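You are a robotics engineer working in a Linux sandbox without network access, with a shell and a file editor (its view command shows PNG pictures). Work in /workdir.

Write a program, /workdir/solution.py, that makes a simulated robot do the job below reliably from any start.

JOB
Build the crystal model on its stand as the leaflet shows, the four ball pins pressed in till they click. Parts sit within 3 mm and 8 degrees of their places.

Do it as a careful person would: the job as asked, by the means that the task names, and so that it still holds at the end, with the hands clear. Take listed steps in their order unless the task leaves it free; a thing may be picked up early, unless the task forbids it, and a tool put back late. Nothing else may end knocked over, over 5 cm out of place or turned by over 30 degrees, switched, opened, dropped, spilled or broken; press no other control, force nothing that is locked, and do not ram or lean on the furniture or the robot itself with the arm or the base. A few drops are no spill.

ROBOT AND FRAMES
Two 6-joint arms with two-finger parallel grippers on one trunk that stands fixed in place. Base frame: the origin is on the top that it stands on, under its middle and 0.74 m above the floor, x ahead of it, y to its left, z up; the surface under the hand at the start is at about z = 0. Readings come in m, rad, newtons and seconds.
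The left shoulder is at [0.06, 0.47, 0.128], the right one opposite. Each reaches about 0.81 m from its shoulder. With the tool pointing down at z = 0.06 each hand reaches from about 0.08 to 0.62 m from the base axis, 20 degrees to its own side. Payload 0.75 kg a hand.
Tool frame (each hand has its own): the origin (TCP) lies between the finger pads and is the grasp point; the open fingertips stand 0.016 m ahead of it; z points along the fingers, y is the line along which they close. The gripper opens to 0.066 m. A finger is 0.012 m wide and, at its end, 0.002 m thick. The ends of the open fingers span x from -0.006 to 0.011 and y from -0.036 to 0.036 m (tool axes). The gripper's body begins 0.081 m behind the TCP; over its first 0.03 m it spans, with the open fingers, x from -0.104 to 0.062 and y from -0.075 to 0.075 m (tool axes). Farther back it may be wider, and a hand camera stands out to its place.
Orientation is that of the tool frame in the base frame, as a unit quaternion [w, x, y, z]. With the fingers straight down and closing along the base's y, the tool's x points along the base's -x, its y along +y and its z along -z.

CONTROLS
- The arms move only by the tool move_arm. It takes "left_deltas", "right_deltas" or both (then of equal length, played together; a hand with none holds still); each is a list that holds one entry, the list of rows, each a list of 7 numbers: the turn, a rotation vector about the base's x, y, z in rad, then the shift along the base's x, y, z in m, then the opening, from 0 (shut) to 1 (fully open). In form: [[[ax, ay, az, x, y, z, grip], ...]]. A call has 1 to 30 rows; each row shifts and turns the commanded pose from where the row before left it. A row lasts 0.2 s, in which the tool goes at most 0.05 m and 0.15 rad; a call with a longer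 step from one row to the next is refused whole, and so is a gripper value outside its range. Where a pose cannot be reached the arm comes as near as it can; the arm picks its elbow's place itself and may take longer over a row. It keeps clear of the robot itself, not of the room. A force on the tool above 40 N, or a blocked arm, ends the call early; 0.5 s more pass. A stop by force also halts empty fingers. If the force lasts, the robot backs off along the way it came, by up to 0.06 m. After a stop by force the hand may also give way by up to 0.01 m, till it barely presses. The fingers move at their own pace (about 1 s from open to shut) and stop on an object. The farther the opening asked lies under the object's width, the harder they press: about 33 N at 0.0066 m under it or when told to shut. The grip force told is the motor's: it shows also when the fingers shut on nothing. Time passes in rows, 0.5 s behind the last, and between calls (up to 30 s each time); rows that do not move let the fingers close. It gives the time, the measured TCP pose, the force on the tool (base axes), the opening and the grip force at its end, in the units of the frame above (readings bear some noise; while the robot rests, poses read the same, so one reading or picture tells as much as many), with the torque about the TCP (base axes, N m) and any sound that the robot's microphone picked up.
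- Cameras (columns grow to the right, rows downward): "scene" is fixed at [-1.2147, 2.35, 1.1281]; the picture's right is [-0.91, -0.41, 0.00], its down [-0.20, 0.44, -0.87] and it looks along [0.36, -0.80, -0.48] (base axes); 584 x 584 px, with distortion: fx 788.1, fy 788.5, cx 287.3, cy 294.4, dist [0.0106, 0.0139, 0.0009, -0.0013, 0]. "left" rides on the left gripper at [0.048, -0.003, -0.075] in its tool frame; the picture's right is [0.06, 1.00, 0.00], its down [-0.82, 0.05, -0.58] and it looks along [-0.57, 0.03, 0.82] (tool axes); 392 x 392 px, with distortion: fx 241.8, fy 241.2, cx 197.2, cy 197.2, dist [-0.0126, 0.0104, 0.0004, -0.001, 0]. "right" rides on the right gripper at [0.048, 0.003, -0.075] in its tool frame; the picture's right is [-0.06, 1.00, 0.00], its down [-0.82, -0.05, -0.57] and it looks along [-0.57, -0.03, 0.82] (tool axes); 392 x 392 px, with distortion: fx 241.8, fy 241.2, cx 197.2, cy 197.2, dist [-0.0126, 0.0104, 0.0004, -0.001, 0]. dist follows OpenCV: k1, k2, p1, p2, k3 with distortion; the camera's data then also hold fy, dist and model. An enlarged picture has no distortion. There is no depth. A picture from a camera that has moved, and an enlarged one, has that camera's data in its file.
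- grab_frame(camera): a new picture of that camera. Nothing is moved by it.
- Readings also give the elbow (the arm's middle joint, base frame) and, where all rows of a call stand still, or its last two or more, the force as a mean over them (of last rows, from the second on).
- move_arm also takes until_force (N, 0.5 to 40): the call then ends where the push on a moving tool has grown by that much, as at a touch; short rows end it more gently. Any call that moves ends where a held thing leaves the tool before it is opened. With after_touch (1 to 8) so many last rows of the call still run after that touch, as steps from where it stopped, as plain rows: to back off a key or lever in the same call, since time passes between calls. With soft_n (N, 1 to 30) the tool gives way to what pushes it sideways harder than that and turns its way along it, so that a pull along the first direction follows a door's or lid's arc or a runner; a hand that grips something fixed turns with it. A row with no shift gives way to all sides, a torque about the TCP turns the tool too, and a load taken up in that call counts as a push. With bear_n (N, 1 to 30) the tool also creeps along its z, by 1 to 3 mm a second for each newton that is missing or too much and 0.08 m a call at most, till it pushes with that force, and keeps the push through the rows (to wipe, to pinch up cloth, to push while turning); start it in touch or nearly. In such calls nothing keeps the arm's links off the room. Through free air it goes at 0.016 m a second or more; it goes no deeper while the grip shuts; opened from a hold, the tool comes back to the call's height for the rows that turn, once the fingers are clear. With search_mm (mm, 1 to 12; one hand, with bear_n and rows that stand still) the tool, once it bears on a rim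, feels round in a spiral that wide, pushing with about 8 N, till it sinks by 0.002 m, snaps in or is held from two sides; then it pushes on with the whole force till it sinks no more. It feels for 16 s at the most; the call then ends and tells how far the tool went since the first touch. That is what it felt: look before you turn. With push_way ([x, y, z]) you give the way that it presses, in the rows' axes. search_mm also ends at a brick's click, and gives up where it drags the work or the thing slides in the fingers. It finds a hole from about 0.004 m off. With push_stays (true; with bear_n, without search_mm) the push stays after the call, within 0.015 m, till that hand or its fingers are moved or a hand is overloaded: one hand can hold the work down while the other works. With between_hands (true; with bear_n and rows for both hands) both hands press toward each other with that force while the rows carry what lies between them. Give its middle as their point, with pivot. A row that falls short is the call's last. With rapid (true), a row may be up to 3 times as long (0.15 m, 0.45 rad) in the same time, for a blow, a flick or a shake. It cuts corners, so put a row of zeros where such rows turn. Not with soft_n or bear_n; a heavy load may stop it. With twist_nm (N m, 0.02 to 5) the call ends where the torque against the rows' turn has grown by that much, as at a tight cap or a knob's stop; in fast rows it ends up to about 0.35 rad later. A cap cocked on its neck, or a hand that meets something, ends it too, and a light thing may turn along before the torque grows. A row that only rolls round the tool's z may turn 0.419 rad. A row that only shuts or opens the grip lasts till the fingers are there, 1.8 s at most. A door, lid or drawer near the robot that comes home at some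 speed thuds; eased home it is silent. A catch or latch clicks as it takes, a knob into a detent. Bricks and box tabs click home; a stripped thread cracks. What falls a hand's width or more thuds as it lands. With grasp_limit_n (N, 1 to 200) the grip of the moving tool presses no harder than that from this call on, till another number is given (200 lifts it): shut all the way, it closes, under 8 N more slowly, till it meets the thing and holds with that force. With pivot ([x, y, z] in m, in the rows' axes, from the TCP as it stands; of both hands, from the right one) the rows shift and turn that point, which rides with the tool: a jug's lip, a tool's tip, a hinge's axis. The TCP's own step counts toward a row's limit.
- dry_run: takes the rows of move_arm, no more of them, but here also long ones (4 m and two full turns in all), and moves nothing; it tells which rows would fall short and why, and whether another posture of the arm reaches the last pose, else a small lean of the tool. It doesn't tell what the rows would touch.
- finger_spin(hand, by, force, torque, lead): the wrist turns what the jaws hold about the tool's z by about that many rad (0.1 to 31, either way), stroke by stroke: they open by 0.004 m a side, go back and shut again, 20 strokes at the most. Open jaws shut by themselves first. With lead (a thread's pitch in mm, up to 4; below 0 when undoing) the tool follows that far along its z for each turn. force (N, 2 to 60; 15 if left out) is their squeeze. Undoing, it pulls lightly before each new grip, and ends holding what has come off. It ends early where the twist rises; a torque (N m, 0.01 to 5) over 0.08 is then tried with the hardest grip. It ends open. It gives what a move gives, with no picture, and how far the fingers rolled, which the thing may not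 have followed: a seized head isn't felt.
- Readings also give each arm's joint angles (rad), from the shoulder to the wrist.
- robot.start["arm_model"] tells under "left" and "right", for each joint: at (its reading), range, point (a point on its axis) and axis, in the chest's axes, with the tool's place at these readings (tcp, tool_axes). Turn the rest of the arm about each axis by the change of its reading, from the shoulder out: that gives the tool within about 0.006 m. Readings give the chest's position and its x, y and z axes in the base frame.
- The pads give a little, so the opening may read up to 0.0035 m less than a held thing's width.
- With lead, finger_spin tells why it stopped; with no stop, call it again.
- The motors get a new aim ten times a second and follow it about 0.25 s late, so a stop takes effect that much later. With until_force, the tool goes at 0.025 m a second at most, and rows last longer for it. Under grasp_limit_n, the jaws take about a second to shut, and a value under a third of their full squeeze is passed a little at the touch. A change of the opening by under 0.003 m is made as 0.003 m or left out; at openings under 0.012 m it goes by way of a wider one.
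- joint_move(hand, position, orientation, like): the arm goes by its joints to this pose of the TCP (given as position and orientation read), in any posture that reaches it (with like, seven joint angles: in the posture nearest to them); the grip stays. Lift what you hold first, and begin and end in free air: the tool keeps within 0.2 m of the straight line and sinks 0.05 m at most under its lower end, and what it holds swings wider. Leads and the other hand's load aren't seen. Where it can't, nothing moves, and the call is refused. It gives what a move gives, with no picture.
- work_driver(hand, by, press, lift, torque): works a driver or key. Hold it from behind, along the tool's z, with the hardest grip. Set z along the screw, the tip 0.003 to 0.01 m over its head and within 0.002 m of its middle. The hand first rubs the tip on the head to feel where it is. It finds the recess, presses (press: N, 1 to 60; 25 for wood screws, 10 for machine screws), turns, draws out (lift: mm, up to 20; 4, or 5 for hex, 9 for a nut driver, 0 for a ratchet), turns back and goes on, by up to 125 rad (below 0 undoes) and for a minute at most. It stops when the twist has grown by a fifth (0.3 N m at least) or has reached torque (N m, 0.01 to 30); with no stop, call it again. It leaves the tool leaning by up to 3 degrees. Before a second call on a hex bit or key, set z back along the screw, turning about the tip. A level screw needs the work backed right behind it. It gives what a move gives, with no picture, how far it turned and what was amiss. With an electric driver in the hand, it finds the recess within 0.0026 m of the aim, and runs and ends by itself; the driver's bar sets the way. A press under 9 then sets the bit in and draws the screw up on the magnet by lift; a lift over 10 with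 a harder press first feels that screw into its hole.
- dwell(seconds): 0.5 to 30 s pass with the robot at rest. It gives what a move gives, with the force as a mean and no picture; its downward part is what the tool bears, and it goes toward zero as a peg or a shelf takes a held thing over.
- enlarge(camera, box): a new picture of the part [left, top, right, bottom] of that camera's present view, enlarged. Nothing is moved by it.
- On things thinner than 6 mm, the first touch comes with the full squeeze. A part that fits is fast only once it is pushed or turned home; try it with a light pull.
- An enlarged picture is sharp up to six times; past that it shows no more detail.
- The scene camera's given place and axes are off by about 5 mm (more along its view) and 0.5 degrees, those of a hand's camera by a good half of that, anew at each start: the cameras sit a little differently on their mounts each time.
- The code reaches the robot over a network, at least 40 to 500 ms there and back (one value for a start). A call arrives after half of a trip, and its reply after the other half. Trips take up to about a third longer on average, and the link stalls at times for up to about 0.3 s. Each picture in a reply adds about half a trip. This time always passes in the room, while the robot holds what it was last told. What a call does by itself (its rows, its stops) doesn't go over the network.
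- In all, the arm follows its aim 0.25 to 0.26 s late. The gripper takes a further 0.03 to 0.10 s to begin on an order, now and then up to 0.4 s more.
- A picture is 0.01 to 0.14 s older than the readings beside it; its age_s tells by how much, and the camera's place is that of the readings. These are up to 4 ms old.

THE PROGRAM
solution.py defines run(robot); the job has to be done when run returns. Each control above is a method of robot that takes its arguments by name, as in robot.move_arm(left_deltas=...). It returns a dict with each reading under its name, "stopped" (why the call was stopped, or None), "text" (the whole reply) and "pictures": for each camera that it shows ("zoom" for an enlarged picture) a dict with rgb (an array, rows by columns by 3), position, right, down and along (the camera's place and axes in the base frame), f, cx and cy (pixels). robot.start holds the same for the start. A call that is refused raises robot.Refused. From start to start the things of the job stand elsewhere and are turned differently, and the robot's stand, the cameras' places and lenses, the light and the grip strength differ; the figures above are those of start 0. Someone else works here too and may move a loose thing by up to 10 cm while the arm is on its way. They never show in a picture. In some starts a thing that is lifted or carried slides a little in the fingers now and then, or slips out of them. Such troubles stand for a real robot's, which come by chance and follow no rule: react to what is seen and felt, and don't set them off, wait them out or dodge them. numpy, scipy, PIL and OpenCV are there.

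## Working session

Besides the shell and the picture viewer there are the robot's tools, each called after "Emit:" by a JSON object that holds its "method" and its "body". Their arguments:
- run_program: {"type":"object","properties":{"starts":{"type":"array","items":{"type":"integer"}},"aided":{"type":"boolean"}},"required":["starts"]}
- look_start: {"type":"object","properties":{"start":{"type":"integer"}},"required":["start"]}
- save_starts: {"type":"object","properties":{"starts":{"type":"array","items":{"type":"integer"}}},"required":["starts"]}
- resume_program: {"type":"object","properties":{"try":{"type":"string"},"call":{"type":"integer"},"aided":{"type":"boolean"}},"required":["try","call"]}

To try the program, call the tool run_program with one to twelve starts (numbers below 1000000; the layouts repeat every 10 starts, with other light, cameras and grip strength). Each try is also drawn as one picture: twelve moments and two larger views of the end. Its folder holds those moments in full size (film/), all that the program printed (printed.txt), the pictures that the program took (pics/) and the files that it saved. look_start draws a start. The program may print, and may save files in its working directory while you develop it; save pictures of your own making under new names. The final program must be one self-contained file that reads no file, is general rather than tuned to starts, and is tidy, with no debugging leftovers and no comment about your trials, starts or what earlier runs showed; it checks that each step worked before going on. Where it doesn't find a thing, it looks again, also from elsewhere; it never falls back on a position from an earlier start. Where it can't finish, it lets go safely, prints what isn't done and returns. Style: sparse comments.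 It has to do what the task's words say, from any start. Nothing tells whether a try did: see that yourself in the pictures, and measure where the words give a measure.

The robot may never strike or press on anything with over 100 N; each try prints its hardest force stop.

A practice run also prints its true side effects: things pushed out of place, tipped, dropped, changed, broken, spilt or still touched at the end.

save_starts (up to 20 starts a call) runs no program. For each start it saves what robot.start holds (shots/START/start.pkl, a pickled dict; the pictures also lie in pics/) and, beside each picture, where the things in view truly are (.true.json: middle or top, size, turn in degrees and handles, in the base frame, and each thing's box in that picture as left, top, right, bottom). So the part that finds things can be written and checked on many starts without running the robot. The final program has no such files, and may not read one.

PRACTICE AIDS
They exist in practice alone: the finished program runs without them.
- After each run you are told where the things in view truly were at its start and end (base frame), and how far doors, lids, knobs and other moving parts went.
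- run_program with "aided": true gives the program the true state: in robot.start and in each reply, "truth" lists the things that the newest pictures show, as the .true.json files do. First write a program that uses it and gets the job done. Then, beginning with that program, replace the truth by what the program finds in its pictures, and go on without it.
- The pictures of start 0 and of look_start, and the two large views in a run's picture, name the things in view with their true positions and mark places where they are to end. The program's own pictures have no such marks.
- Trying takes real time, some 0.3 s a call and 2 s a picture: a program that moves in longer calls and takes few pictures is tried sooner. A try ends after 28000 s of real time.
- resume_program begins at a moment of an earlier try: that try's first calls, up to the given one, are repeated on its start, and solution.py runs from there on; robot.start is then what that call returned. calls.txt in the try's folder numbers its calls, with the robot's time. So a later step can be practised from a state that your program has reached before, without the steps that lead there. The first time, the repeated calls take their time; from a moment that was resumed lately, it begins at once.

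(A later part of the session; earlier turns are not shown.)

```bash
        arm.glide(shifted(T, max(plan.goal.rise, 0.03) * UP) @ inv(arm.hold), 0.02)
        view = self.picture(arm, placed(T, kind.spheres() + [0, 0, 0, 0.015]))
        fit = Fit(kind.outline, T, [view], [0.03] * 3 + [0.001, 0.001, 0.004], 0.003, bench.blockers(T[:3, 3]))
        note("seated", fit.support, fit.points, offset(fit.T, T) * 1000, keep=("seated", kind, fit.T, [view]))  #D

    def press(self, arm, T):
        arm.send(np.zeros((8, 6)), bear_n=28, push_way=[0, 0, -1])
        arm.sync()

    # ------------------------------------------------------------ the steps

    def open_seats(self, places, z):
        return [seat for seat in places + z * UP if all(norm(part.place - seat) > 0.005 for part in self.bench.fitted)]

    def advance(self, kind, seats):
        """Does the next thing that brings a part of this kind to one of the seats."""
        bench = self.bench
        if self.active and self.active.held:
            return self.mount(self.active, seats)
        parts = [part for part in bench.loose if part.kind is kind]
        if not parts:
            return self.search_all()
        part = min(parts, key=lambda part: part.setbacks + norm(part.place - bench.stand[:3, 3]))
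        part.setbacks += 1
        self.inspect(part)
        goals = self.goals(kind, seats)
        plan = self.plan_for(part, goals)
        note("plan", plan.arm.side, plan.cost, plan.grasp.cost, "lean", np.degrees(angle(plan.grasp.tool[:3, 2], -UP)), plan.grasp.hold[:3, 2], plan.grasp.hold[:3, 3] * 1000, plan.grasp.gap, plan.T[:3, 3], plan.fall)  #D
        self.pick(part, plan.arm, plan.grasp)
        if any(plan.goal is goal for goal in goals):
            self.mount(plan.arm, seats)
        else:
            self.put_down(plan.arm, [plan.goal])

    def build(self):
        self.survey()
        for kind, places, z in STEPS:
            for _ in range(3 * len(places) + 3):
                seats = self.open_seats(places, z)
                if not seats:
                    break
                note("====", kind.name, len(seats))  #D
                try:
                    self.advance(kind, seats)
                except Missing as missing:
                    note("MISSING", missing.place)  #D
                    self.search_near(missing.place)
                except Halt as halt:
                    note("HALT", halt)  #D
                    arm = self.active
                    if arm.held and arm.gap < arm.held.width - 0.005:
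                        arm.held = None
                        self.search_near(arm.tool()[:3, 3])
            else:
                raise Halt("gave up")
        self.use(None)


def run(robot):
    Builder(robot).build()
E
python3 - <<'E'
import re
def sub(f,*pairs):
    s=open('/workdir/src/'+f).read()
    for a,b in pairs:
        assert a in s,(f,a); s=s.replace(a,b)
    open('/workdir/src/'+f,'w').write(s)
sub('a_base.py',('import cv2\n','from collections import namedtuple\n\nimport cv2\n'))
sub('b_arm.py',('class Arm:','''class Missing(Halt):
    """A part is no longer at the place where it was."""

    def __init__(self, place):
        super().__init__("a part has gone from its place")
        self.place = place


def camera_pose(picture):
    return pose(picture["position"], rot(rotvec(np.array([picture[axis] for axis in ("right", "down", "along")]).T)))


class Arm:'''),('''        self.read(robot.start)
''','''        self.read(robot.start)
        self.mount = inv(self.reading) @ camera_pose(robot.start["pictures"][side])
'''))
sub('c_view.py',('''        axes = np.array([picture["right"], picture["down"], picture["along"]]).T
        self.reading = pose(picture["position"], rot(rotvec(axes)))
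''','''        self.reading = camera_pose(picture)
'''),('level = {"green": 0.45, "red": 0.26}[colour]','level = BALL_LEVELS[colour]'),('LAYERS = {','BALL_LEVELS = {"green": 0.45, "red": 0.26}\nLAYERS = {'))
sub('c_xkit.py',('RADIUS = {','KINDS = GREEN, RED, SPINDLE, TUBE, PIN, FRAME\nRADIUS = {'),('ball=0.0, stem=0.0):','ball=0.0, stem=0.0, support=0.55):'),('self.width = 2 * (stem or ball)','self.width, self.support = 2 * (stem or ball), support'),('stem=0.007)','stem=0.007, support=0.72)'),('ball=0.015, stem=0.003)','ball=0.015, stem=0.0028)'))
sub('e_find.py',('return poses[scores.argmax()], scores.max()','return poses[scores.argmax()]'),
('''def shaft_of(views, centre, solids):''','''def shaft_of(views, centre, solids, axes=None):'''),
('''    axes = globe(6000)
    axes = axes[centre[2] - PIN.foot * axes[:, 2] > -0.001]
    axes = axes[centre[2] - PIN.foot * axes[:, 2] < 0.075]
''','''    if axes is None:
        axes = globe(6000)[np.abs(centre[2] - PIN.foot * globe(6000)[:, 2] - 0.037) < 0.038]
'''),
('def facing(','''def fit_held(view, kind, T):
    """Fits a part in the fingers, where it may have slid or turned away from the pose T."""
    if kind.layer in RADIUS:
        centre = Fit(lambda eye: kind.outline(eye)[:1], T, [view], [1e-4] * 3 + [0.004] * 3, 0.006).T[:3, 3]
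        axes = globe(12000)[globe(12000) @ T[:3, 2] > 0.75]
        axis, score = shaft_of([view], centre, np.zeros((0, 4)), axes) if kind is PIN else bore_of([view], kind, centre, axes)
        note("held axis", score, np.degrees(angle(axis, T[:3, 2])))  #D
        turned = swing(T[:3, 2], axis) if score > 0.35 else np.eye(3)
        return Fit(kind.outline, pose(centre, turned @ T[:3, :3]), [view], [0.03] * 3 + [0.002] * 3, 0.001)
    return Fit(kind.outline, T, [view], [0.05] * 3 + [0.003] * 3, 0.005)


def facing('''),
('''    return sorted((view for view in views if view.sees(view.project(X))), key=lambda view: norm(view.eye - X) / view.f)[:n]''','''    showing = [view for view in views if view.sees(view.project(X + 0.012 * globe(12))).any()]
    return sorted(showing, key=lambda view: norm(view.eye - X) / view.f)[:n]'''))
E
cat > dev/sub.py <<'E'
def sub(f,*pairs):
    s=open('/workdir/src/'+f).read()
    for a,b in pairs:
        assert a in s,(f,a); s=s.replace(a,b)
    open('/workdir/src/'+f,'w').write(s)
def cut(f,a,b,new):
    s=open('/workdir/src/'+f).read(); i=s.index(a); j=s.index(b,i+1) if b else len(s)
    open('/workdir/src/'+f,'w').write(s[:i]+new+s[j:])
E
cat > dev/rec.py <<'E'


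import pickle, time, traceback
np.set_printoptions(precision=2, suppress=True, linewidth=250)
NOTES, KEPT, REC = [], [], [None]
def note(*a, keep=None):
    r = REC[0]
    NOTES.append(f"{r.n if r else 0} " + ' '.join(f'{x:.3g}' if isinstance(x, (float, np.floating)) else ' '.join(str(x).split()) for x in a))
    if keep: KEPT.append((r.n if r else 0, keep[0], keep[1] and keep[1].name, keep[2], [(v.n, v.T) for v in keep[3]]))
_init = View.__init__
def _view_init(s, *a):
    _init(s, *a); s.n = REC[0].n if REC[0] else 0
View.__init__ = _view_init
class Rec:
    def __init__(s, robot):
        s.r = robot; s.start = robot.start; s.Refused = robot.Refused; s.log = [('start', {}, s.pack(robot.start))]; s.n = 0; REC[0] = s
    def pack(s, r):
        r = dict(r); r['pictures'] = {k: dict(p, rgb=None) for k, p in r.get('pictures', {}).items()}
        return r
    def __getattr__(s, name):
        def f(**kw):
            r = getattr(s.r, name)(**kw); s.n += 1
            s.log.append((name, kw, s.pack(r)))
            extra = [l for l in r['text'].split('\n') if not l.startswith(('left_', 'right_', 'clock', 'chest')) and 'allow a turn' not in l and 'mean' not in l]
            if name != 'enlarge' and (extra or r['stopped']): note('   CALL', r['stopped'], extra)
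            return r
        return f
def run(robot):
    robot = Rec(robot); t = time.time(); b = Builder(robot)
    try: main(b)
    except Exception: note(traceback.format_exc()); print(traceback.format_exc()[-500:])
    print('fitted', len(b.bench.fitted), 'cpu', round(time.process_time()), 'wall', round(time.time() - t), 'halts', sum('HALT' in n or 'MISSING' in n for n in NOTES))
    open('notes.txt', 'w').write('\n'.join(NOTES) + '\n')
    state = dict(arms={a.side: (a.cal, a.origin, a.cast) for a in b.arms}, stand=b.bench.stand, fixtures=b.bench.fixtures,
                 loose=[(p.kind.name, p.T) for p in b.bench.loose], fitted=[(p.kind.name, p.T) for p in b.bench.fitted])
    pickle.dump((robot.log, KEPT, state), open('log.pkl', 'wb'))
def main(b):
    b.build()
E
echo > dev/x_none.py; dev/build.sh x_none.py; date
```

```text
1738 solution.py
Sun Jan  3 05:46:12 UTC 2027
```

Emit:
{"method": "run_program", "body": {"starts": [40], "aided": true}}

```text
start 40: the program ran to its end; ended at 1082 s after 480 calls; force stops 0; side effects: cm pin0 is still touched; cm base is still touched; picture: runs/010_start40/film.png
truly, at the start (base frame, m): crystal model stand middle [0.304, 0.069, 0.075], turned 100.0 degrees; green bead middle [0.069, 0.31, 0.016], turned 148.0 degrees; green bead middle [0.191, 0.229, 0.016], turned 47.0 degrees; green bead middle [0.231, 0.428, 0.025], turned -65.0 degrees; green bead middle [0.382, 0.257, 0.025], turned -173.0 degrees; red bead middle [0.273, 0.278, 0.023], turned -146.0 degrees; green bead middle [0.289, 0.382, 0.025], turned -71.0 degrees; green bead middle [0.278, 0.171, 0.017], turned 127.0 degrees; green bead middle [0.424, 0.419, 0.025], turned -177.0 degrees; green bead middle [0.438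, 0.36, 0.025], turned 71.0 degrees; red bead middle [0.435, 0.253, 0.023], turned -136.0 degrees; grey spindle bead middle [0.499, 0.363, 0.036], turned 85.0 degrees; black spacer tube middle [0.255, -0.16, 0.039], turned -90.0 degrees; black spacer tube middle [0.315, -0.16, 0.039], turned -90.0 degrees; black spacer tube middle [0.375, -0.16, 0.039], turned -90.0 degrees; black spacer tube middle [0.435, -0.16, 0.039], turned -90.0 degrees
truly, at the end (base frame, m): crystal model stand middle [0.302, 0.07, 0.076], turned 97.0 degrees; green bead middle [0.259, 0.015, 0.04], turned -42.0 degrees; green bead middle [0.246, 0.113, 0.04], turned -20.0 degrees; green bead middle [0.359, 0.027, 0.04], turned 75.0 degrees; green bead middle [0.382, 0.257, 0.025], turned -173.0 degrees; red bead middle [0.303, 0.071, 0.04], turned -118.0 degrees; green bead middle [0.289, 0.382, 0.025], turned -71.0 degrees; green bead middle [0.346, 0.126, 0.04], turned -95.0 degrees; green bead middle [0.424, 0.419, 0.025], turned -177.0 degrees; green bead middle [0.438, 0.36, 0.025], turned 71.0 degrees; grey spindle bead middle [0.302, 0.07, 0.09], turned -139.0 degrees; black spacer tube middle [0.255, -0.16, 0.039], turned -90.0 degrees; black spacer tube middle [0.315, -0.16, 0.039], turned -90.0 degrees; black spacer tube middle [0.375, -0.16, 0.039], turned -90.0 degrees; black spacer tube middle [0.435, -0.16, 0.039], turned -90.0 degrees; white square frame middle [0.4, -0.295, 0.021], turned -90.0 degrees
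Traceback (most recent call last):
  File "solution.py", line 1729, in run
    try: main(b)
         ~~~~^^^
  File "solution.py", line 1737, in main
    b.build()
    ~~~~~~~^^
  File "solution.py", line 1694, in build
    raise Halt("gave up")
<run_path>.Halt: gave up

fitted 7 cpu 46 wall 1204 halts 21
```

```bash
cd /workdir; ls; ls src dev runs runs/010_start40; wc -l src/*; cat runs/010_start40/notes.txt | cut -c1-260 | head -300
```

```text
__pycache__
dev
pics
runs
shots
solution.py
src
start0
v
dev:
base0.py
build.sh
cal.pkl
geofit.py
kin.py
lib.py
mont.py
rec.py
stitch.py
sub.py
t.py
t2.py
t3.py
t4.py
t5.py
t6.py
t7.py
t8.py
t9.py
trays.pkl
x_none.py
x_servo.py
x_stair.py

runs:
002_start1
003_start0
004_start0
004_start1
004_start2
004_start3
005_start0
005_start4
006_start0
007_start20
007_start21
007_start22
007_start23
007_start24
007_start25
007_start26
007_start27
007_start28
007_start29
008_start30
008_start31
009_start32
009_start33
010_start40

runs/010_start40:
calls.txt
film
film.png
log.pkl
notes.txt
pics
printed.txt
solution.py

src:
a_base.py
b_arm.py
c_view.py
c_wfit.py
c_xkit.py
d_cal.py
e_find.py
f_bench.py
g_plan.py
h_build.py
  110 src/a_base.py
  188 src/b_arm.py
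  166 src/c_view.py
  122 src/c_wfit.py
  111 src/c_xkit.py
   86 src/d_cal.py
  150 src/e_find.py
  172 src/f_bench.py
  197 src/g_plan.py
  397 src/h_build.py
 1699 total
31 stand 0.716 215 {'brass': 27, 'wood': 63, 'light': 64} [-8.06 7.22 3.07 3.04 -4.64 4.05]
33 stand 0.89 228 {'brass': 69, 'wood': 93, 'light': 41} [ 1.68 1.56 -0.41 -0.6 1.09 0.65]
35 stand 0.828 239 {'brass': 64, 'wood': 89, 'light': 45} [-0.54 -1.6 1.74 0.79 0.5 0.3 ]
38 stand 0.899 189 {'brass': 50, 'wood': 92, 'light': 28} [-2. 3.88 -2.03 0.16 -0.24 0.19]
40 stand 0.845 168 {'brass': 47, 'wood': 62, 'light': 33} [ 1.52 1.11 1.21 -1.08 0.45 0.73]
70 stand 0.812 229 {'brass': 33, 'wood': 67, 'light': 86} [ 4.18 1.12 25.24 -3.45 13.19 3.25]
72 stand 0.903 217 {'brass': 57, 'wood': 93, 'light': 46} [-0.36 -0.63 5.53 -1.36 1.04 -0.58]
74 stand 0.865 230 {'brass': 51, 'wood': 92, 'light': 56} [-1.27 -0.81 -1.7 0.94 -1.07 -0.32]
77 stand 0.888 197 {'brass': 57, 'wood': 85, 'light': 33} [ 0.05 2.98 -5.92 1.93 -0.89 0.38]
79 stand 0.825 166 {'brass': 50, 'wood': 60, 'light': 27} [-0.78 1.4 1.99 -0.14 0.44 -0.38]
80 align [ -9.64 -12.45 -22.24]
80 stock {'black tube': 4, 'ball pin': 4, 'white frame': 1}
80 stock {}
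80 ==== red bead 1
84 shaft [ 0.39 -0.89 0.25] 0.163
84 bore [ 0.03 0.07 -1. ] 0.754 -0.973
84 inspect red bead [268.73 279.33 22.3 ] [ 0.07 0.11 -0.99] 0.625
84 plan left 1.22 0.902 lean 5.73e-05 [-0.13 -0. -0.99] [ 3. -0. 9.] 0.048 [0.3 0.07 0.04] 0.0325
87 last look 0.783 [-1.23 2.98 0.25 -0.44 -0.94 0.06]
90 gripped 28.2 [ 0.07 3.4 0.28 -0.19 0.18 -0.19]
92 held axis 0.732 2.09
92 hold 0.742 {'red': 37, 'any': 12} [ 32.25 -15.49 -4.1 0.34 -0.11 -0.77]
94 held axis 0.774 5.16
94 hold 0.776 {'red': 37, 'any': 15} [ 26.87 -81.75 -5.37 -0.19 0.15 0. ]
95 hover stand 0.772 127 {'brass': 36, 'wood': 45, 'light': 17} [ 0.13 -0.18 -0.24 -0.15 -0.31 -0.11]
100 held axis 0.77 2.22
100 hold 0.742 {'red': 37, 'any': 12} [-10.89 40.14 2.53 0.27 -0.01 -0.07]
100 entered [[-0.33 -0.21 -8.61]] [ 1.3 -2.5 4.7]
101 down 0.0325 [-2.58 2.26 6.4 0.56 -0.36 34.53]
104 seated 0.685 92 [ 0.63 6.5 0.02 0.19 -0.83 0.01]
104 ==== grey spindle 1
108 inspect grey spindle [495.03 365.15 36.18] [-0. -0. 1.] 0.72
108 plan left 0.641 0.000106 lean 0.0049 [ 0. 0. -1.] [ 2.91 -0. 28.3 ] 0.031 [0.3 0.07 0.09] 0
111 last look 0.878 [ 1.33 0.17 0. -0.08 0.11 0.62]
114 gripped 11.8 [ 2.53 0.71 -2.27 0.2 0.05 0.65]
116 hold 0.875 {'grey': 28} [ 3.23 0.15 0.01 1.15 -0.4 1.09]
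119 hold 0.903 {'grey': 28} [-0.42 2.58 0.01 -0.2 -0. -0.39]
120 hover stand 0.777 139 {'brass': 37, 'wood': 52, 'light': 19} [-0.19 -0.42 -2.13 -0.12 0.1 0.04]
124 hold 1 {'grey': 31} [0.22 0.42 0. 0.01 0.03 0.1 ]
124 entered [[ 0.19 0.18 -8.62]] [ 8.3 -15.9 5.4]
125 down 0.0523 [ 2.17 1.23 -2.39 0.09 -0.19 49.95]
128 seated 0.875 40 [-1.23 3.73 -0. -0.76 -0.44 0.53]
128 ==== green bead 4
132 bore [-0.06 -0.51 -0.86] 0.481 -0.764
134 bore [0.04 0.48 0.88] 0.545 0.999
134 inspect green bead [273.98 172.07 17.29] [0.08 0.45 0.89] 0.58
134 plan left 0.73 0.367 lean 19.5 [-0.14 0.04 -0.99] [ 3. -0. 6.] 0.052 [0.34 0.13 0.04] 0.033
137 last look 0.783 [-2.09 -1.6 1.01 0.35 -0.32 -0.22]
140 gripped 32.1 [ 0.89 -0.13 1.88 -0.62 0.1 -0.91]
142 held axis 0.451 9.44
142 hold 0.636 {'green': 34, 'any': 8} [ 62.11 147.12 -2.84 -0.33 -0.33 -0.21]
145 held axis 0.725 2.47
145 hold 0.731 {'green': 37, 'any': 12} [ -7.57 -22.47 -0.27 0.39 0.1 -0.28]
146 hover stand 0.85 127 {'brass': 26, 'wood': 52, 'light': 30} [ 0.38 -0.16 1.63 0.13 0.23 0.2 ]
150 held axis 0.738 0.78
150 hold 0.716 {'green': 35, 'any': 13} [-0.99 -0.24 0.22 -0.04 -0.17 -0.15]
150 entered [[-0.47 -0.17 -8.52]] [ 0.7 -1.3 4.3]
151 down 0.033 [-0.79 2.23 8.3 0.68 -0.42 35.78]
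154 seated 0.685 92 [ 12.01 -35.76 -0.02 0.69 -0.94 -0.2 ]
154 ==== green bead 3
158 bore [ 0.03 0.07 -1. ] 0.706 -0.933
158 inspect green bead [186.6 229.66 16.53] [ 0.06 0.1 -0.99] 0.75
158 plan left 0.571 0.185 lean 5.73e-05 [ 0.1 -0.06 -0.99] [3. 0. 6.] 0.052 [0.24 0.11 0.04] 0.033
161 last look 0.772 [-5.15 0.4 -0.25 0.1 -0.43 0.03]
164 gripped 32.1 [ 3.11 4.95 0.75 -0.34 0.23 1.16]
166 held axis 0.618 6.3
166 hold 0.672 {'green': 37, 'any': 8} [-3.66 87.8 -5.48 -0.42 0.24 1.47]
168 held axis 0.689 9.97
168 hold 0.708 {'green': 36, 'any': 10} [162.66 40.33 0.48 0.59 -0.07 -2.47]
169 hover stand 0.733 105 {'brass': 8, 'wood': 47, 'light': 22} [-0.15 0.45 -1.89 0.04 0.3 0.69]
172 held axis 0.658 4.51
172 hold 0.692 {'green': 35, 'any': 10} [79.94 23.89 -0.24 -0.01 -0.5 -0.29]
172 entered [[ 0.85 -1.17 -8.68]] [ 0.6 -1.2 5.8]
173 down 0.033 [-4.44 -1.46 -1.99 -0.28 0.91 36. ]
176 seated 0.707 92 [-6.14 16.09 0.04 -0.53 -0.11 -0.5 ]
176 ==== green bead 2
180 bore [-0.02 0.04 -1. ] 0.731 -0.951
180 inspect green bead [377.92 258.27 24.26] [-0.06 0.03 -1. ] 0.495
182 bore [-0.02 0.04 -1. ] 0.74 -0.998
182 inspect green bead [377.8 258.3 24.33] [-0.02 0.05 -1. ] 0.46
184 bore [0.01 0.02 1. ] 0.795 1
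184 inspect green bead [378.11 258.55 24.91] [0.02 0.06 1. ] 0.44
186 bore [0.01 0.02 1. ] 0.795 1
186 inspect green bead [377.85 258.33 24.29] [0.05 0.06 1. ] 0.465
189 bore [0.01 0.02 1. ] 0.775 1
189 inspect green bead [377.87 258.62 25.01] [-0.01 0.08 1. ] 0.409
189 HALT a green bead could not be made out
189 ==== green bead 2
193 bore [-0.04 -0.02 1. ] 0.734 0.941
193 inspect green bead [284.01 383.48 24.42] [-0.07 -0.05 1. ] 0.505
195 bore [-0.04 -0.02 1. ] 0.753 0.999
195 inspect green bead [284.18 383.53 24.41] [-0.08 -0.03 1. ] 0.471
197 bore [-0.02 0.04 -1. ] 0.795 -1
197 inspect green bead [284.53 383.55 24.77] [-0.01 0.07 -1. ] 0.459
199 bore [-0.02 0.04 -1. ] 0.796 -1
199 inspect green bead [284.48 383.6 24.79] [-0.02 0.07 -1. ] 0.457
201 bore [-0.02 0.04 -1. ] 0.788 -1
201 inspect green bead [284.51 383.83 25.17] [-0.03 0.07 -1. ] 0.442
201 HALT a green bead could not be made out
201 ==== green bead 2
205 bore [ 0.06 -0.02 1. ] 0.721 0.957
205 inspect green bead [433.08 362.3 24.93] [0.08 0.01 1. ] 0.478
207 bore [ 0.06 -0.02 1. ] 0.754 1
207 inspect green bead [433.09 362.26 24.79] [0.08 0. 1. ] 0.478
209 bore [-0.02 0.04 -1. ] 0.795 -1
209 inspect green bead [433.58 362.55 25.78] [-0.02 0.07 -1. ] 0.44
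211 bore [-0.02 0.04 -1. ] 0.803 -1
211 inspect green bead [433.61 362.5 25.7 ] [-0.02 0.07 -1. ] 0.446
213 bore [-0.02 0.04 -1. ] 0.782 -0.999
213 inspect green bead [432.82 362.31 25.24] [-0.04 0.07 -1. ] 0.408
213 HALT a green bead could not be made out
213 ==== green bead 2
217 bore [ 0.03 0.07 -1. ] 0.726 -0.948
217 inspect green bead [ 64.02 310.85 15.74] [ 0.04 0.09 -1. ] 0.81
217 plan left 0.798 0.245 lean 5.73e-05 [-0.09 -0.01 -1. ] [3. 0. 6.] 0.052 [0.26 0.01 0.04] 0.044
220 last look 0.783 [ 1.22 1.91 0.21 -0.2 -1.18 1.1 ]
225 gripped 32.1 [-4. -0.32 3.72 0.3 -0.52 0.75]
227 held axis 0.65 8.68
227 hold 0.701 {'green': 38, 'any': 9} [ -26.47 -170. 5.44 0.53 -0.23 1.25]
229 held axis 0.663 6.09
229 hold 0.636 {'green': 35, 'any': 7} [ 63.74 -77.23 7.93 -0.33 -0.16 -0.56]
230 hover stand 0.827 104 {'brass': 3, 'wood': 52, 'light': 31} [-0.21 -0.07 -1.11 -0.36 0.37 0.55]
236 held axis 0.652 3.52
236 hold 0.731 {'green': 38, 'any': 11} [-42.31 -62.94 -8.09 -0.06 0.22 0.16]
236 entered [[ 1.47 -0.57 -11.21]] [ 5.6 -10.7 5. ]
237 down 0.033 [-0.08 3.14 3.96 0.3 -0.16 34.86]
240 seated 0.641 92 [-8.64 11.15 -0.07 -0.04 -0.18 -0.13]
240 ==== green bead 1
244 bore [-0.02 0.04 -1. ] 0.72 -0.954
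244 inspect green bead [225.53 429.49 25.28] [-0.01 0.09 -1. ] 0.478
246 bore [-0.02 -0.08 1. ] 0.738 0.999
246 inspect green bead [225.79 429.58 25.37] [-0. -0.1 1. ] 0.507
248 bore [-0.02 0.04 -1. ] 0.769 -0.999
248 inspect green bead [226.09 429.64 25.83] [-0.03 0.07 -1. ] 0.44
250 bore [-0.02 0.04 -1. ] 0.782 -0.999
250 inspect green bead [225.85 429.69 25.35] [-0.01 0.08 -1. ] 0.461
252 bore [-0.02 0.04 -1. ] 0.787 -0.999
252 inspect green bead [225.75 429.64 25.4 ] [-0.03 0.07 -1. ] 0.437
252 HALT a green bead could not be made out
252 ==== green bead 1
256 bore [ 0.03 0.07 -1. ] 0.712 -0.964
256 inspect green bead [418.93 421.64 25.12] [ 0.05 0.08 -1. ] 0.478
258 bore [-0.02 0.04 -1. ] 0.748 -0.997
258 inspect green bead [418.99 421.68 25.08] [-0.05 0.06 -1. ] 0.475
260 bore [-0.02 0.04 -1. ] 0.771 -0.997
260 inspect green bead [419.31 421.84 25.77] [-0.04 0.07 -1. ] 0.473
262 bore [-0.02 0.04 -1. ] 0.782 -1
262 inspect green bead [419.36 421.82 25.7 ] [-0.04 0.07 -1. ] 0.443
264 bore [-0.02 0.04 -1. ] 0.792 -1
264 inspect green bead [419.14 421.81 25.5 ] [-0.05 0.07 -1. ] 0.433
264 HALT a green bead could not be made out
264 ==== green bead 1
268 bore [ 0.03 0.07 -1. ] 0.741 -0.962
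268 inspect green bead [377.6 258.98 25.02] [ 0.04 0.09 -1. ] 0.457
270 bore [ 0.03 0.07 -1. ] 0.768 -0.999
270 inspect green bead [377.69 258.89 24.93] [ 0.05 0.07 -1. ] 0.467
272 bore [-0.02 0.04 -1. ] 0.787 -0.997
272 inspect green bead [378.03 258.89 25.1 ] [-0.04 0.05 -1. ] 0.519
274 bore [-0.02 0.04 -1. ] 0.798 -0.999
274 inspect green bead [378.03 258.87 25.06] [-0.04 0.05 -1. ] 0.498
276 bore [-0.02 0.04 -1. ] 0.793 -0.999
276 inspect green bead [377.89 258.82 25.3 ] [-0.04 0.05 -1. ] 0.518
276 HALT a green bead could not be made out
276 ==== green bead 1
280 bore [ 0.03 0.07 -1. ] 0.728 -0.972
280 inspect green bead [283.89 383.92 24.93] [ 0.06 0.08 -0.99] 0.462
282 bore [-0.02 0.04 -1. ] 0.755 -0.996
282 inspect green bead [283.95 383.9 24.71] [-0.06 0.05 -1. ] 0.438
284 bore [-0.02 0.04 -1. ] 0.798 -0.996
284 inspect green bead [284.32 383.67 25.42] [-0.04 0.04 -1. ] 0.486
286 bore [-0.02 0.04 -1. ] 0.804 -0.999
286 inspect green bead [284.31 383.61 25.33] [-0.02 0.05 -1. ] 0.467
288 bore [-0.02 0.04 -1. ] 0.805 -0.999
288 inspect green bead [284.13 383.6 25.48] [-0.01 0.06 -1. ] 0.451
288 HALT a green bead could not be made out
288 ==== green bead 1
292 bore [-0.02 -0.08 1. ] 0.716 0.965
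292 inspect green bead [432.98 362.35 24.69] [-0.03 -0.1 0.99] 0.505
294 bore [-0.02 0.04 -1. ] 0.754 -0.999
294 inspect green bead [432.91 362.34 24.63] [-0.06 0.05 -1. ] 0.486
296 bore [-0.02 0.04 -1. ] 0.76 -0.999
296 inspect green bead [433.44 362.59 25.45] [-0.03 0.07 -1. ] 0.467
298 bore [-0.02 0.04 -1. ] 0.776 -0.999
298 inspect green bead [433.45 362.62 25.42] [-0.02 0.08 -1. ] 0.448
300 bore [0.01 0.02 1. ] 0.791 0.999
300 inspect green bead [433.57 362.62 25.32] [0.04 0.05 1. ] 0.482
300 HALT a green bead could not be made out
300 ==== green bead 1
304 bore [-0.02 -0.08 1. ] 0.703 0.921
304 inspect green bead [225.71 429.51 25.36] [-0.01 -0.11 0.99] 0.625
304 plan left 0.704 0.211 lean 5.73e-05 [ 0.1 -0.04 -0.99] [ 3. -0. 6.] 0.052 [0.36 0.03 0.04] 0.033
307 last look 0.75 [ 0.55 0.23 0.03 0.37 0.13 -0.03]
312 gripped 31.3 [ 2.71 4.3 0.44 -1.51 -0.16 -1.15]
314 held axis 0.663 6.65
314 hold 0.656 {'green': 34, 'any': 8} [ 81.92 -84.53 11.44 -0.55 0.07 -1.25]
317 held axis 0.61 5.39
317 hold 0.703 {'green': 32, 'any': 13} [10.13 76.86 4.78 0.66 -0.41 -0.51]
318 hover stand 0.775 89 {'brass': 13, 'wood': 43, 'light': 13} [ 0.17 -0.21 0.84 -0.4 0.7 0.35]
324 held axis 0.659 4.98
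324 hold 0.609 {'green': 29, 'any': 10} [ 19.6 -104.29 -2.47 0.11 0.12 -0.92]
324 entered [[ 1. 0.86 -7.93]] [ 7.2 -11.3 4.9]
325 down 0.044 [ 6.43 5.4 -4.56 0.42 -0.44 40.23]
328 seated 0.685 92 [ 11.51 -34.53 0.02 -0.3 -0.42 0.15]
328 ==== ball pin 4
333 shaft [-0.51 0.85 0.14] 0.78
333 inspect ball pin [ 176.61 -167.07 15.55] [-0.52 0.85 0.1 ] 0.748
333 plan right 2.54 1.49 lean 37.2 [ 0.73 -0. -0.68] [3. 0. 6.] 0.048 [0.31 0.02 0.09] 0
336 last look 0.818 [-3.68 -1.14 -9.09 0.53 -0.74 0.01]
339 gripped 27.4 [-3.34 -2.29 -1.45 0.13 0.39 -0.25]
341 held axis 0.526 41.3
341 hold 0.837 {'red': 35, 'any': 1} [-129.2 695.03 -140.18 -0.49 0.16 -0.41]
344 held axis 0.577 4.37
344 hold 0.691 {'red': 31, 'any': 7} [-30.92 52.82 -13. 3.36 0.2 -0.6 ]
345 hover stand 0.753 81 {'brass': 24, 'wood': 34, 'light': 3} [-0.25 0.1 2.68 0.05 -0.13 0.1 ]
353 held axis 0.625 2.62
353 hold 0.689 {'red': 34, 'any': 8} [-17.34 40.32 -9.34 0.33 -0.08 0.45]
353 entered [[ 0.13 4.8 -9.59]] [1.9 4. 3.8]
354 HALT the ball pin did not go on
354 ==== ball pin 4
355 held axis 0.676 1.86
355 hold 0.625 {'red': 31, 'any': 9} [-11.77 28.45 -6.76 -0.21 -0.01 0.31]
357 held axis 0.43 7.84
357 hold 0.514 {'red': 25, 'any': 13} [-88.17 122.05 -28.54 0.46 -0.07 -0.55]
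358 hover stand 0.862 87 {'brass': 19, 'wood': 38, 'light': 18} [-0.68 -1.53 6.11 -0.14 -0.8 0.34]
362 held axis 0.465 5.28
362 hold 0.413 {'red': 25, 'any': 6} [-37.98 92.84 -26.17 -0.12 -0.1 -0.02]
362 HALT the ball pin could not be made out in the fingers
362 ==== ball pin 4
363 held axis 0.477 5.28
363 hold 0.4 {'red': 24, 'any': 6} [-37.57 92.68 -26.19 -0.12 -0.1 -0.02]
363 HALT the ball pin could not be made out in the fingers
363 ==== ball pin 4
364 held axis 0.468 5.28
364 hold 0.44 {'red': 26, 'any': 7} [-39.39 92.99 -25.96 -0.13 -0.07 -0.03]
364 HALT the ball pin could not be made out in the fingers
364 ==== ball pin 4
365 held axis 0.464 5.28
365 hold 0.432 {'red': 26, 'any': 6} [-37.68 92.67 -26.16 -0.13 -0.08 -0.05]
365 HALT the ball pin could not be made out in the fingers
365 ==== ball pin 4
366 held axis 0.466 5.28
366 hold 0.419 {'red': 25, 'any': 6} [-38.3 92.61 -26.02 -0.13 -0.09 -0.02]
366 HALT the ball pin could not be made out in the fingers
366 ==== ball pin 4
367 held axis 0.472 5.28
367 hold 0.459 {'red': 27, 'any': 7} [-39.41 93.56 -26.16 -0.15 -0.07 -0.03]
369 held axis 0.43 20.7
369 hold 0.533 {'red': 29, 'any': 3} [ 291.13 -209.23 4.51 0.06 -0.01 -0.01]
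370 hover stand 0.803 61 {'brass': 25, 'wood': 15, 'light': 9} [-0.87 -0.47 1.7 -0.4 -0.03 -0.18]
374 held axis 0.658 1.95
374 hold 0.742 {'red': 32, 'any': 14} [-22.76 11.44 0.05 -0.27 -0.2 0.31]
374 entered [[ 0.75 2.34 -11.81]] [ 8.3 15.1 1.7]
375 down 0 [ -2.31 -10.93 -6.91 1.2 0.04 -29.16]
378 seated 0.154 78 [ 11.01 -14.65 0.01 0.13 0.85 0.54]
378 ==== ball pin 3
382 shaft [ 0.39 -0.91 -0.16] 0.717
382 inspect ball pin [ 287.15 -251.3 24.49] [ 0.39 -0.89 -0.24] 0.657
382 plan right 10.2 7.94 lean 28.8 [-0.99 -0. 0.11] [ 3. 0. 11.5] 0.039 [ 0.11 -0.01 0.01] 0
385 last look 0.695 [ 4.56 0.08 7.18 -0.27 -0.75 0.5 ]
390 gripped 28.1 [ 0.27 1.16 2.91 -0.42 0.67 0.8 ]
392 held axis 0.536 27.2
392 hold 0.485 {'red': 32, 'any': 1} [ 36.2 336.52 333.35 -1. 0.39 0.22]
395 held axis 0.691 15.1
395 hold 0.721 {'red': 34, 'any': 15} [-133.81 82.98 -206.87 0.3 -0.07 0.57]
399 ==== ball pin 3
403 shaft [0.2 0.97 0.16] 0.8
403 inspect ball pin [106.83 -14.14 14.75] [0.21 0.96 0.2 ] 0.76
403 plan left 3.59 3.03 lean 44.7 [-0.56 0. -0.83] [ 3. -0. 9.] 0.048 [0.29 0.12 0.09] 0
408 last look 0.667 [ 4.05 -2.16 6.25 -1.01 -0.81 -0.18]
411 gripped 27.8 [ 3.83 -4.21 -4.1 -0.88 -1.2 0.3 ]
413 held axis 0.75 11.2
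413 hold 0.747 {'red': 35, 'any': 24} [ -17.74 -212.24 13.6 -0.76 -0.19 -0.56]
415 held axis 0.748 2.69
415 hold 0.65 {'red': 31, 'any': 21} [ 23.41 47.5 -10.62 0.05 -0.01 0.06]
416 hover stand 0.301 93 {'brass': 5, 'wood': 14, 'light': 9} [ 0.46 -0.49 2.51 1.47 0.69 0.58]
418 stand 0.823 164 {'brass': 49, 'wood': 44, 'light': 42} [ 3.02 -1.06 5.92 0.97 4.12 0.97]
418 HALT the stand was not where it had been
418 ==== ball pin 3
419 held axis 0.724 6.22
419 hold 0.494 {'red': 34, 'any': 7} [-52.99 97.27 25.25 0.07 0.23 -0.18]
421 held axis 0.75 5.63
421 hold 0.704 {'red': 35, 'any': 22} [ 52.07 -79.14 -26.17 -0.14 -0.27 -0.01]
422 hover stand 0.7 80 {'brass': 24, 'wood': 23, 'light': 9} [ 0.28 0.25 1.25 -0.09 -0.3 0.45]
426 held axis 0.667 17.7
426 hold 0.565 {'red': 25, 'any': 14} [ -1.18 -301.3 1.25 -0.1 -0.03 -0.29]
426 entered [[ -5.42 -24.97 -0.3 ]] [ 1.8 -5.6 9.5]
427 HALT the ball pin did not go on
427 ==== ball pin 3
428 held axis 0.714 4.55
428 hold 0.662 {'red': 33, 'any': 16} [-0.9 81.71 0.27 -0.17 0.28 -0. ]
430 held axis 0.641 10.2
430 hold 0.754 {'red': 32, 'any': 17} [ -69.11 -161.95 16.13 0.61 0.06 0.49]
431 hover stand 0.723 83 {'brass': 11, 'wood': 23, 'light': 26} [ 0.74 0.19 2.48 0.29 -0.22 0.7 ]
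438 held axis 0.749 10.9
438 hold 0.743 {'red': 33, 'any': 22} [-104.88 155.57 -3.13 -1.08 -0.11 -1.72]
438 entered [[ 9.19 9.61 -6.52]] [ 1.9 -2.1 4.1]
439 HALT the ball pin did not go on
439 ==== ball pin 3
440 held axis 0.726 8.88
440 hold 0.75 {'red': 31, 'any': 26} [-21.99 149.13 -21.14 -0.24 0.14 -0.32]
```

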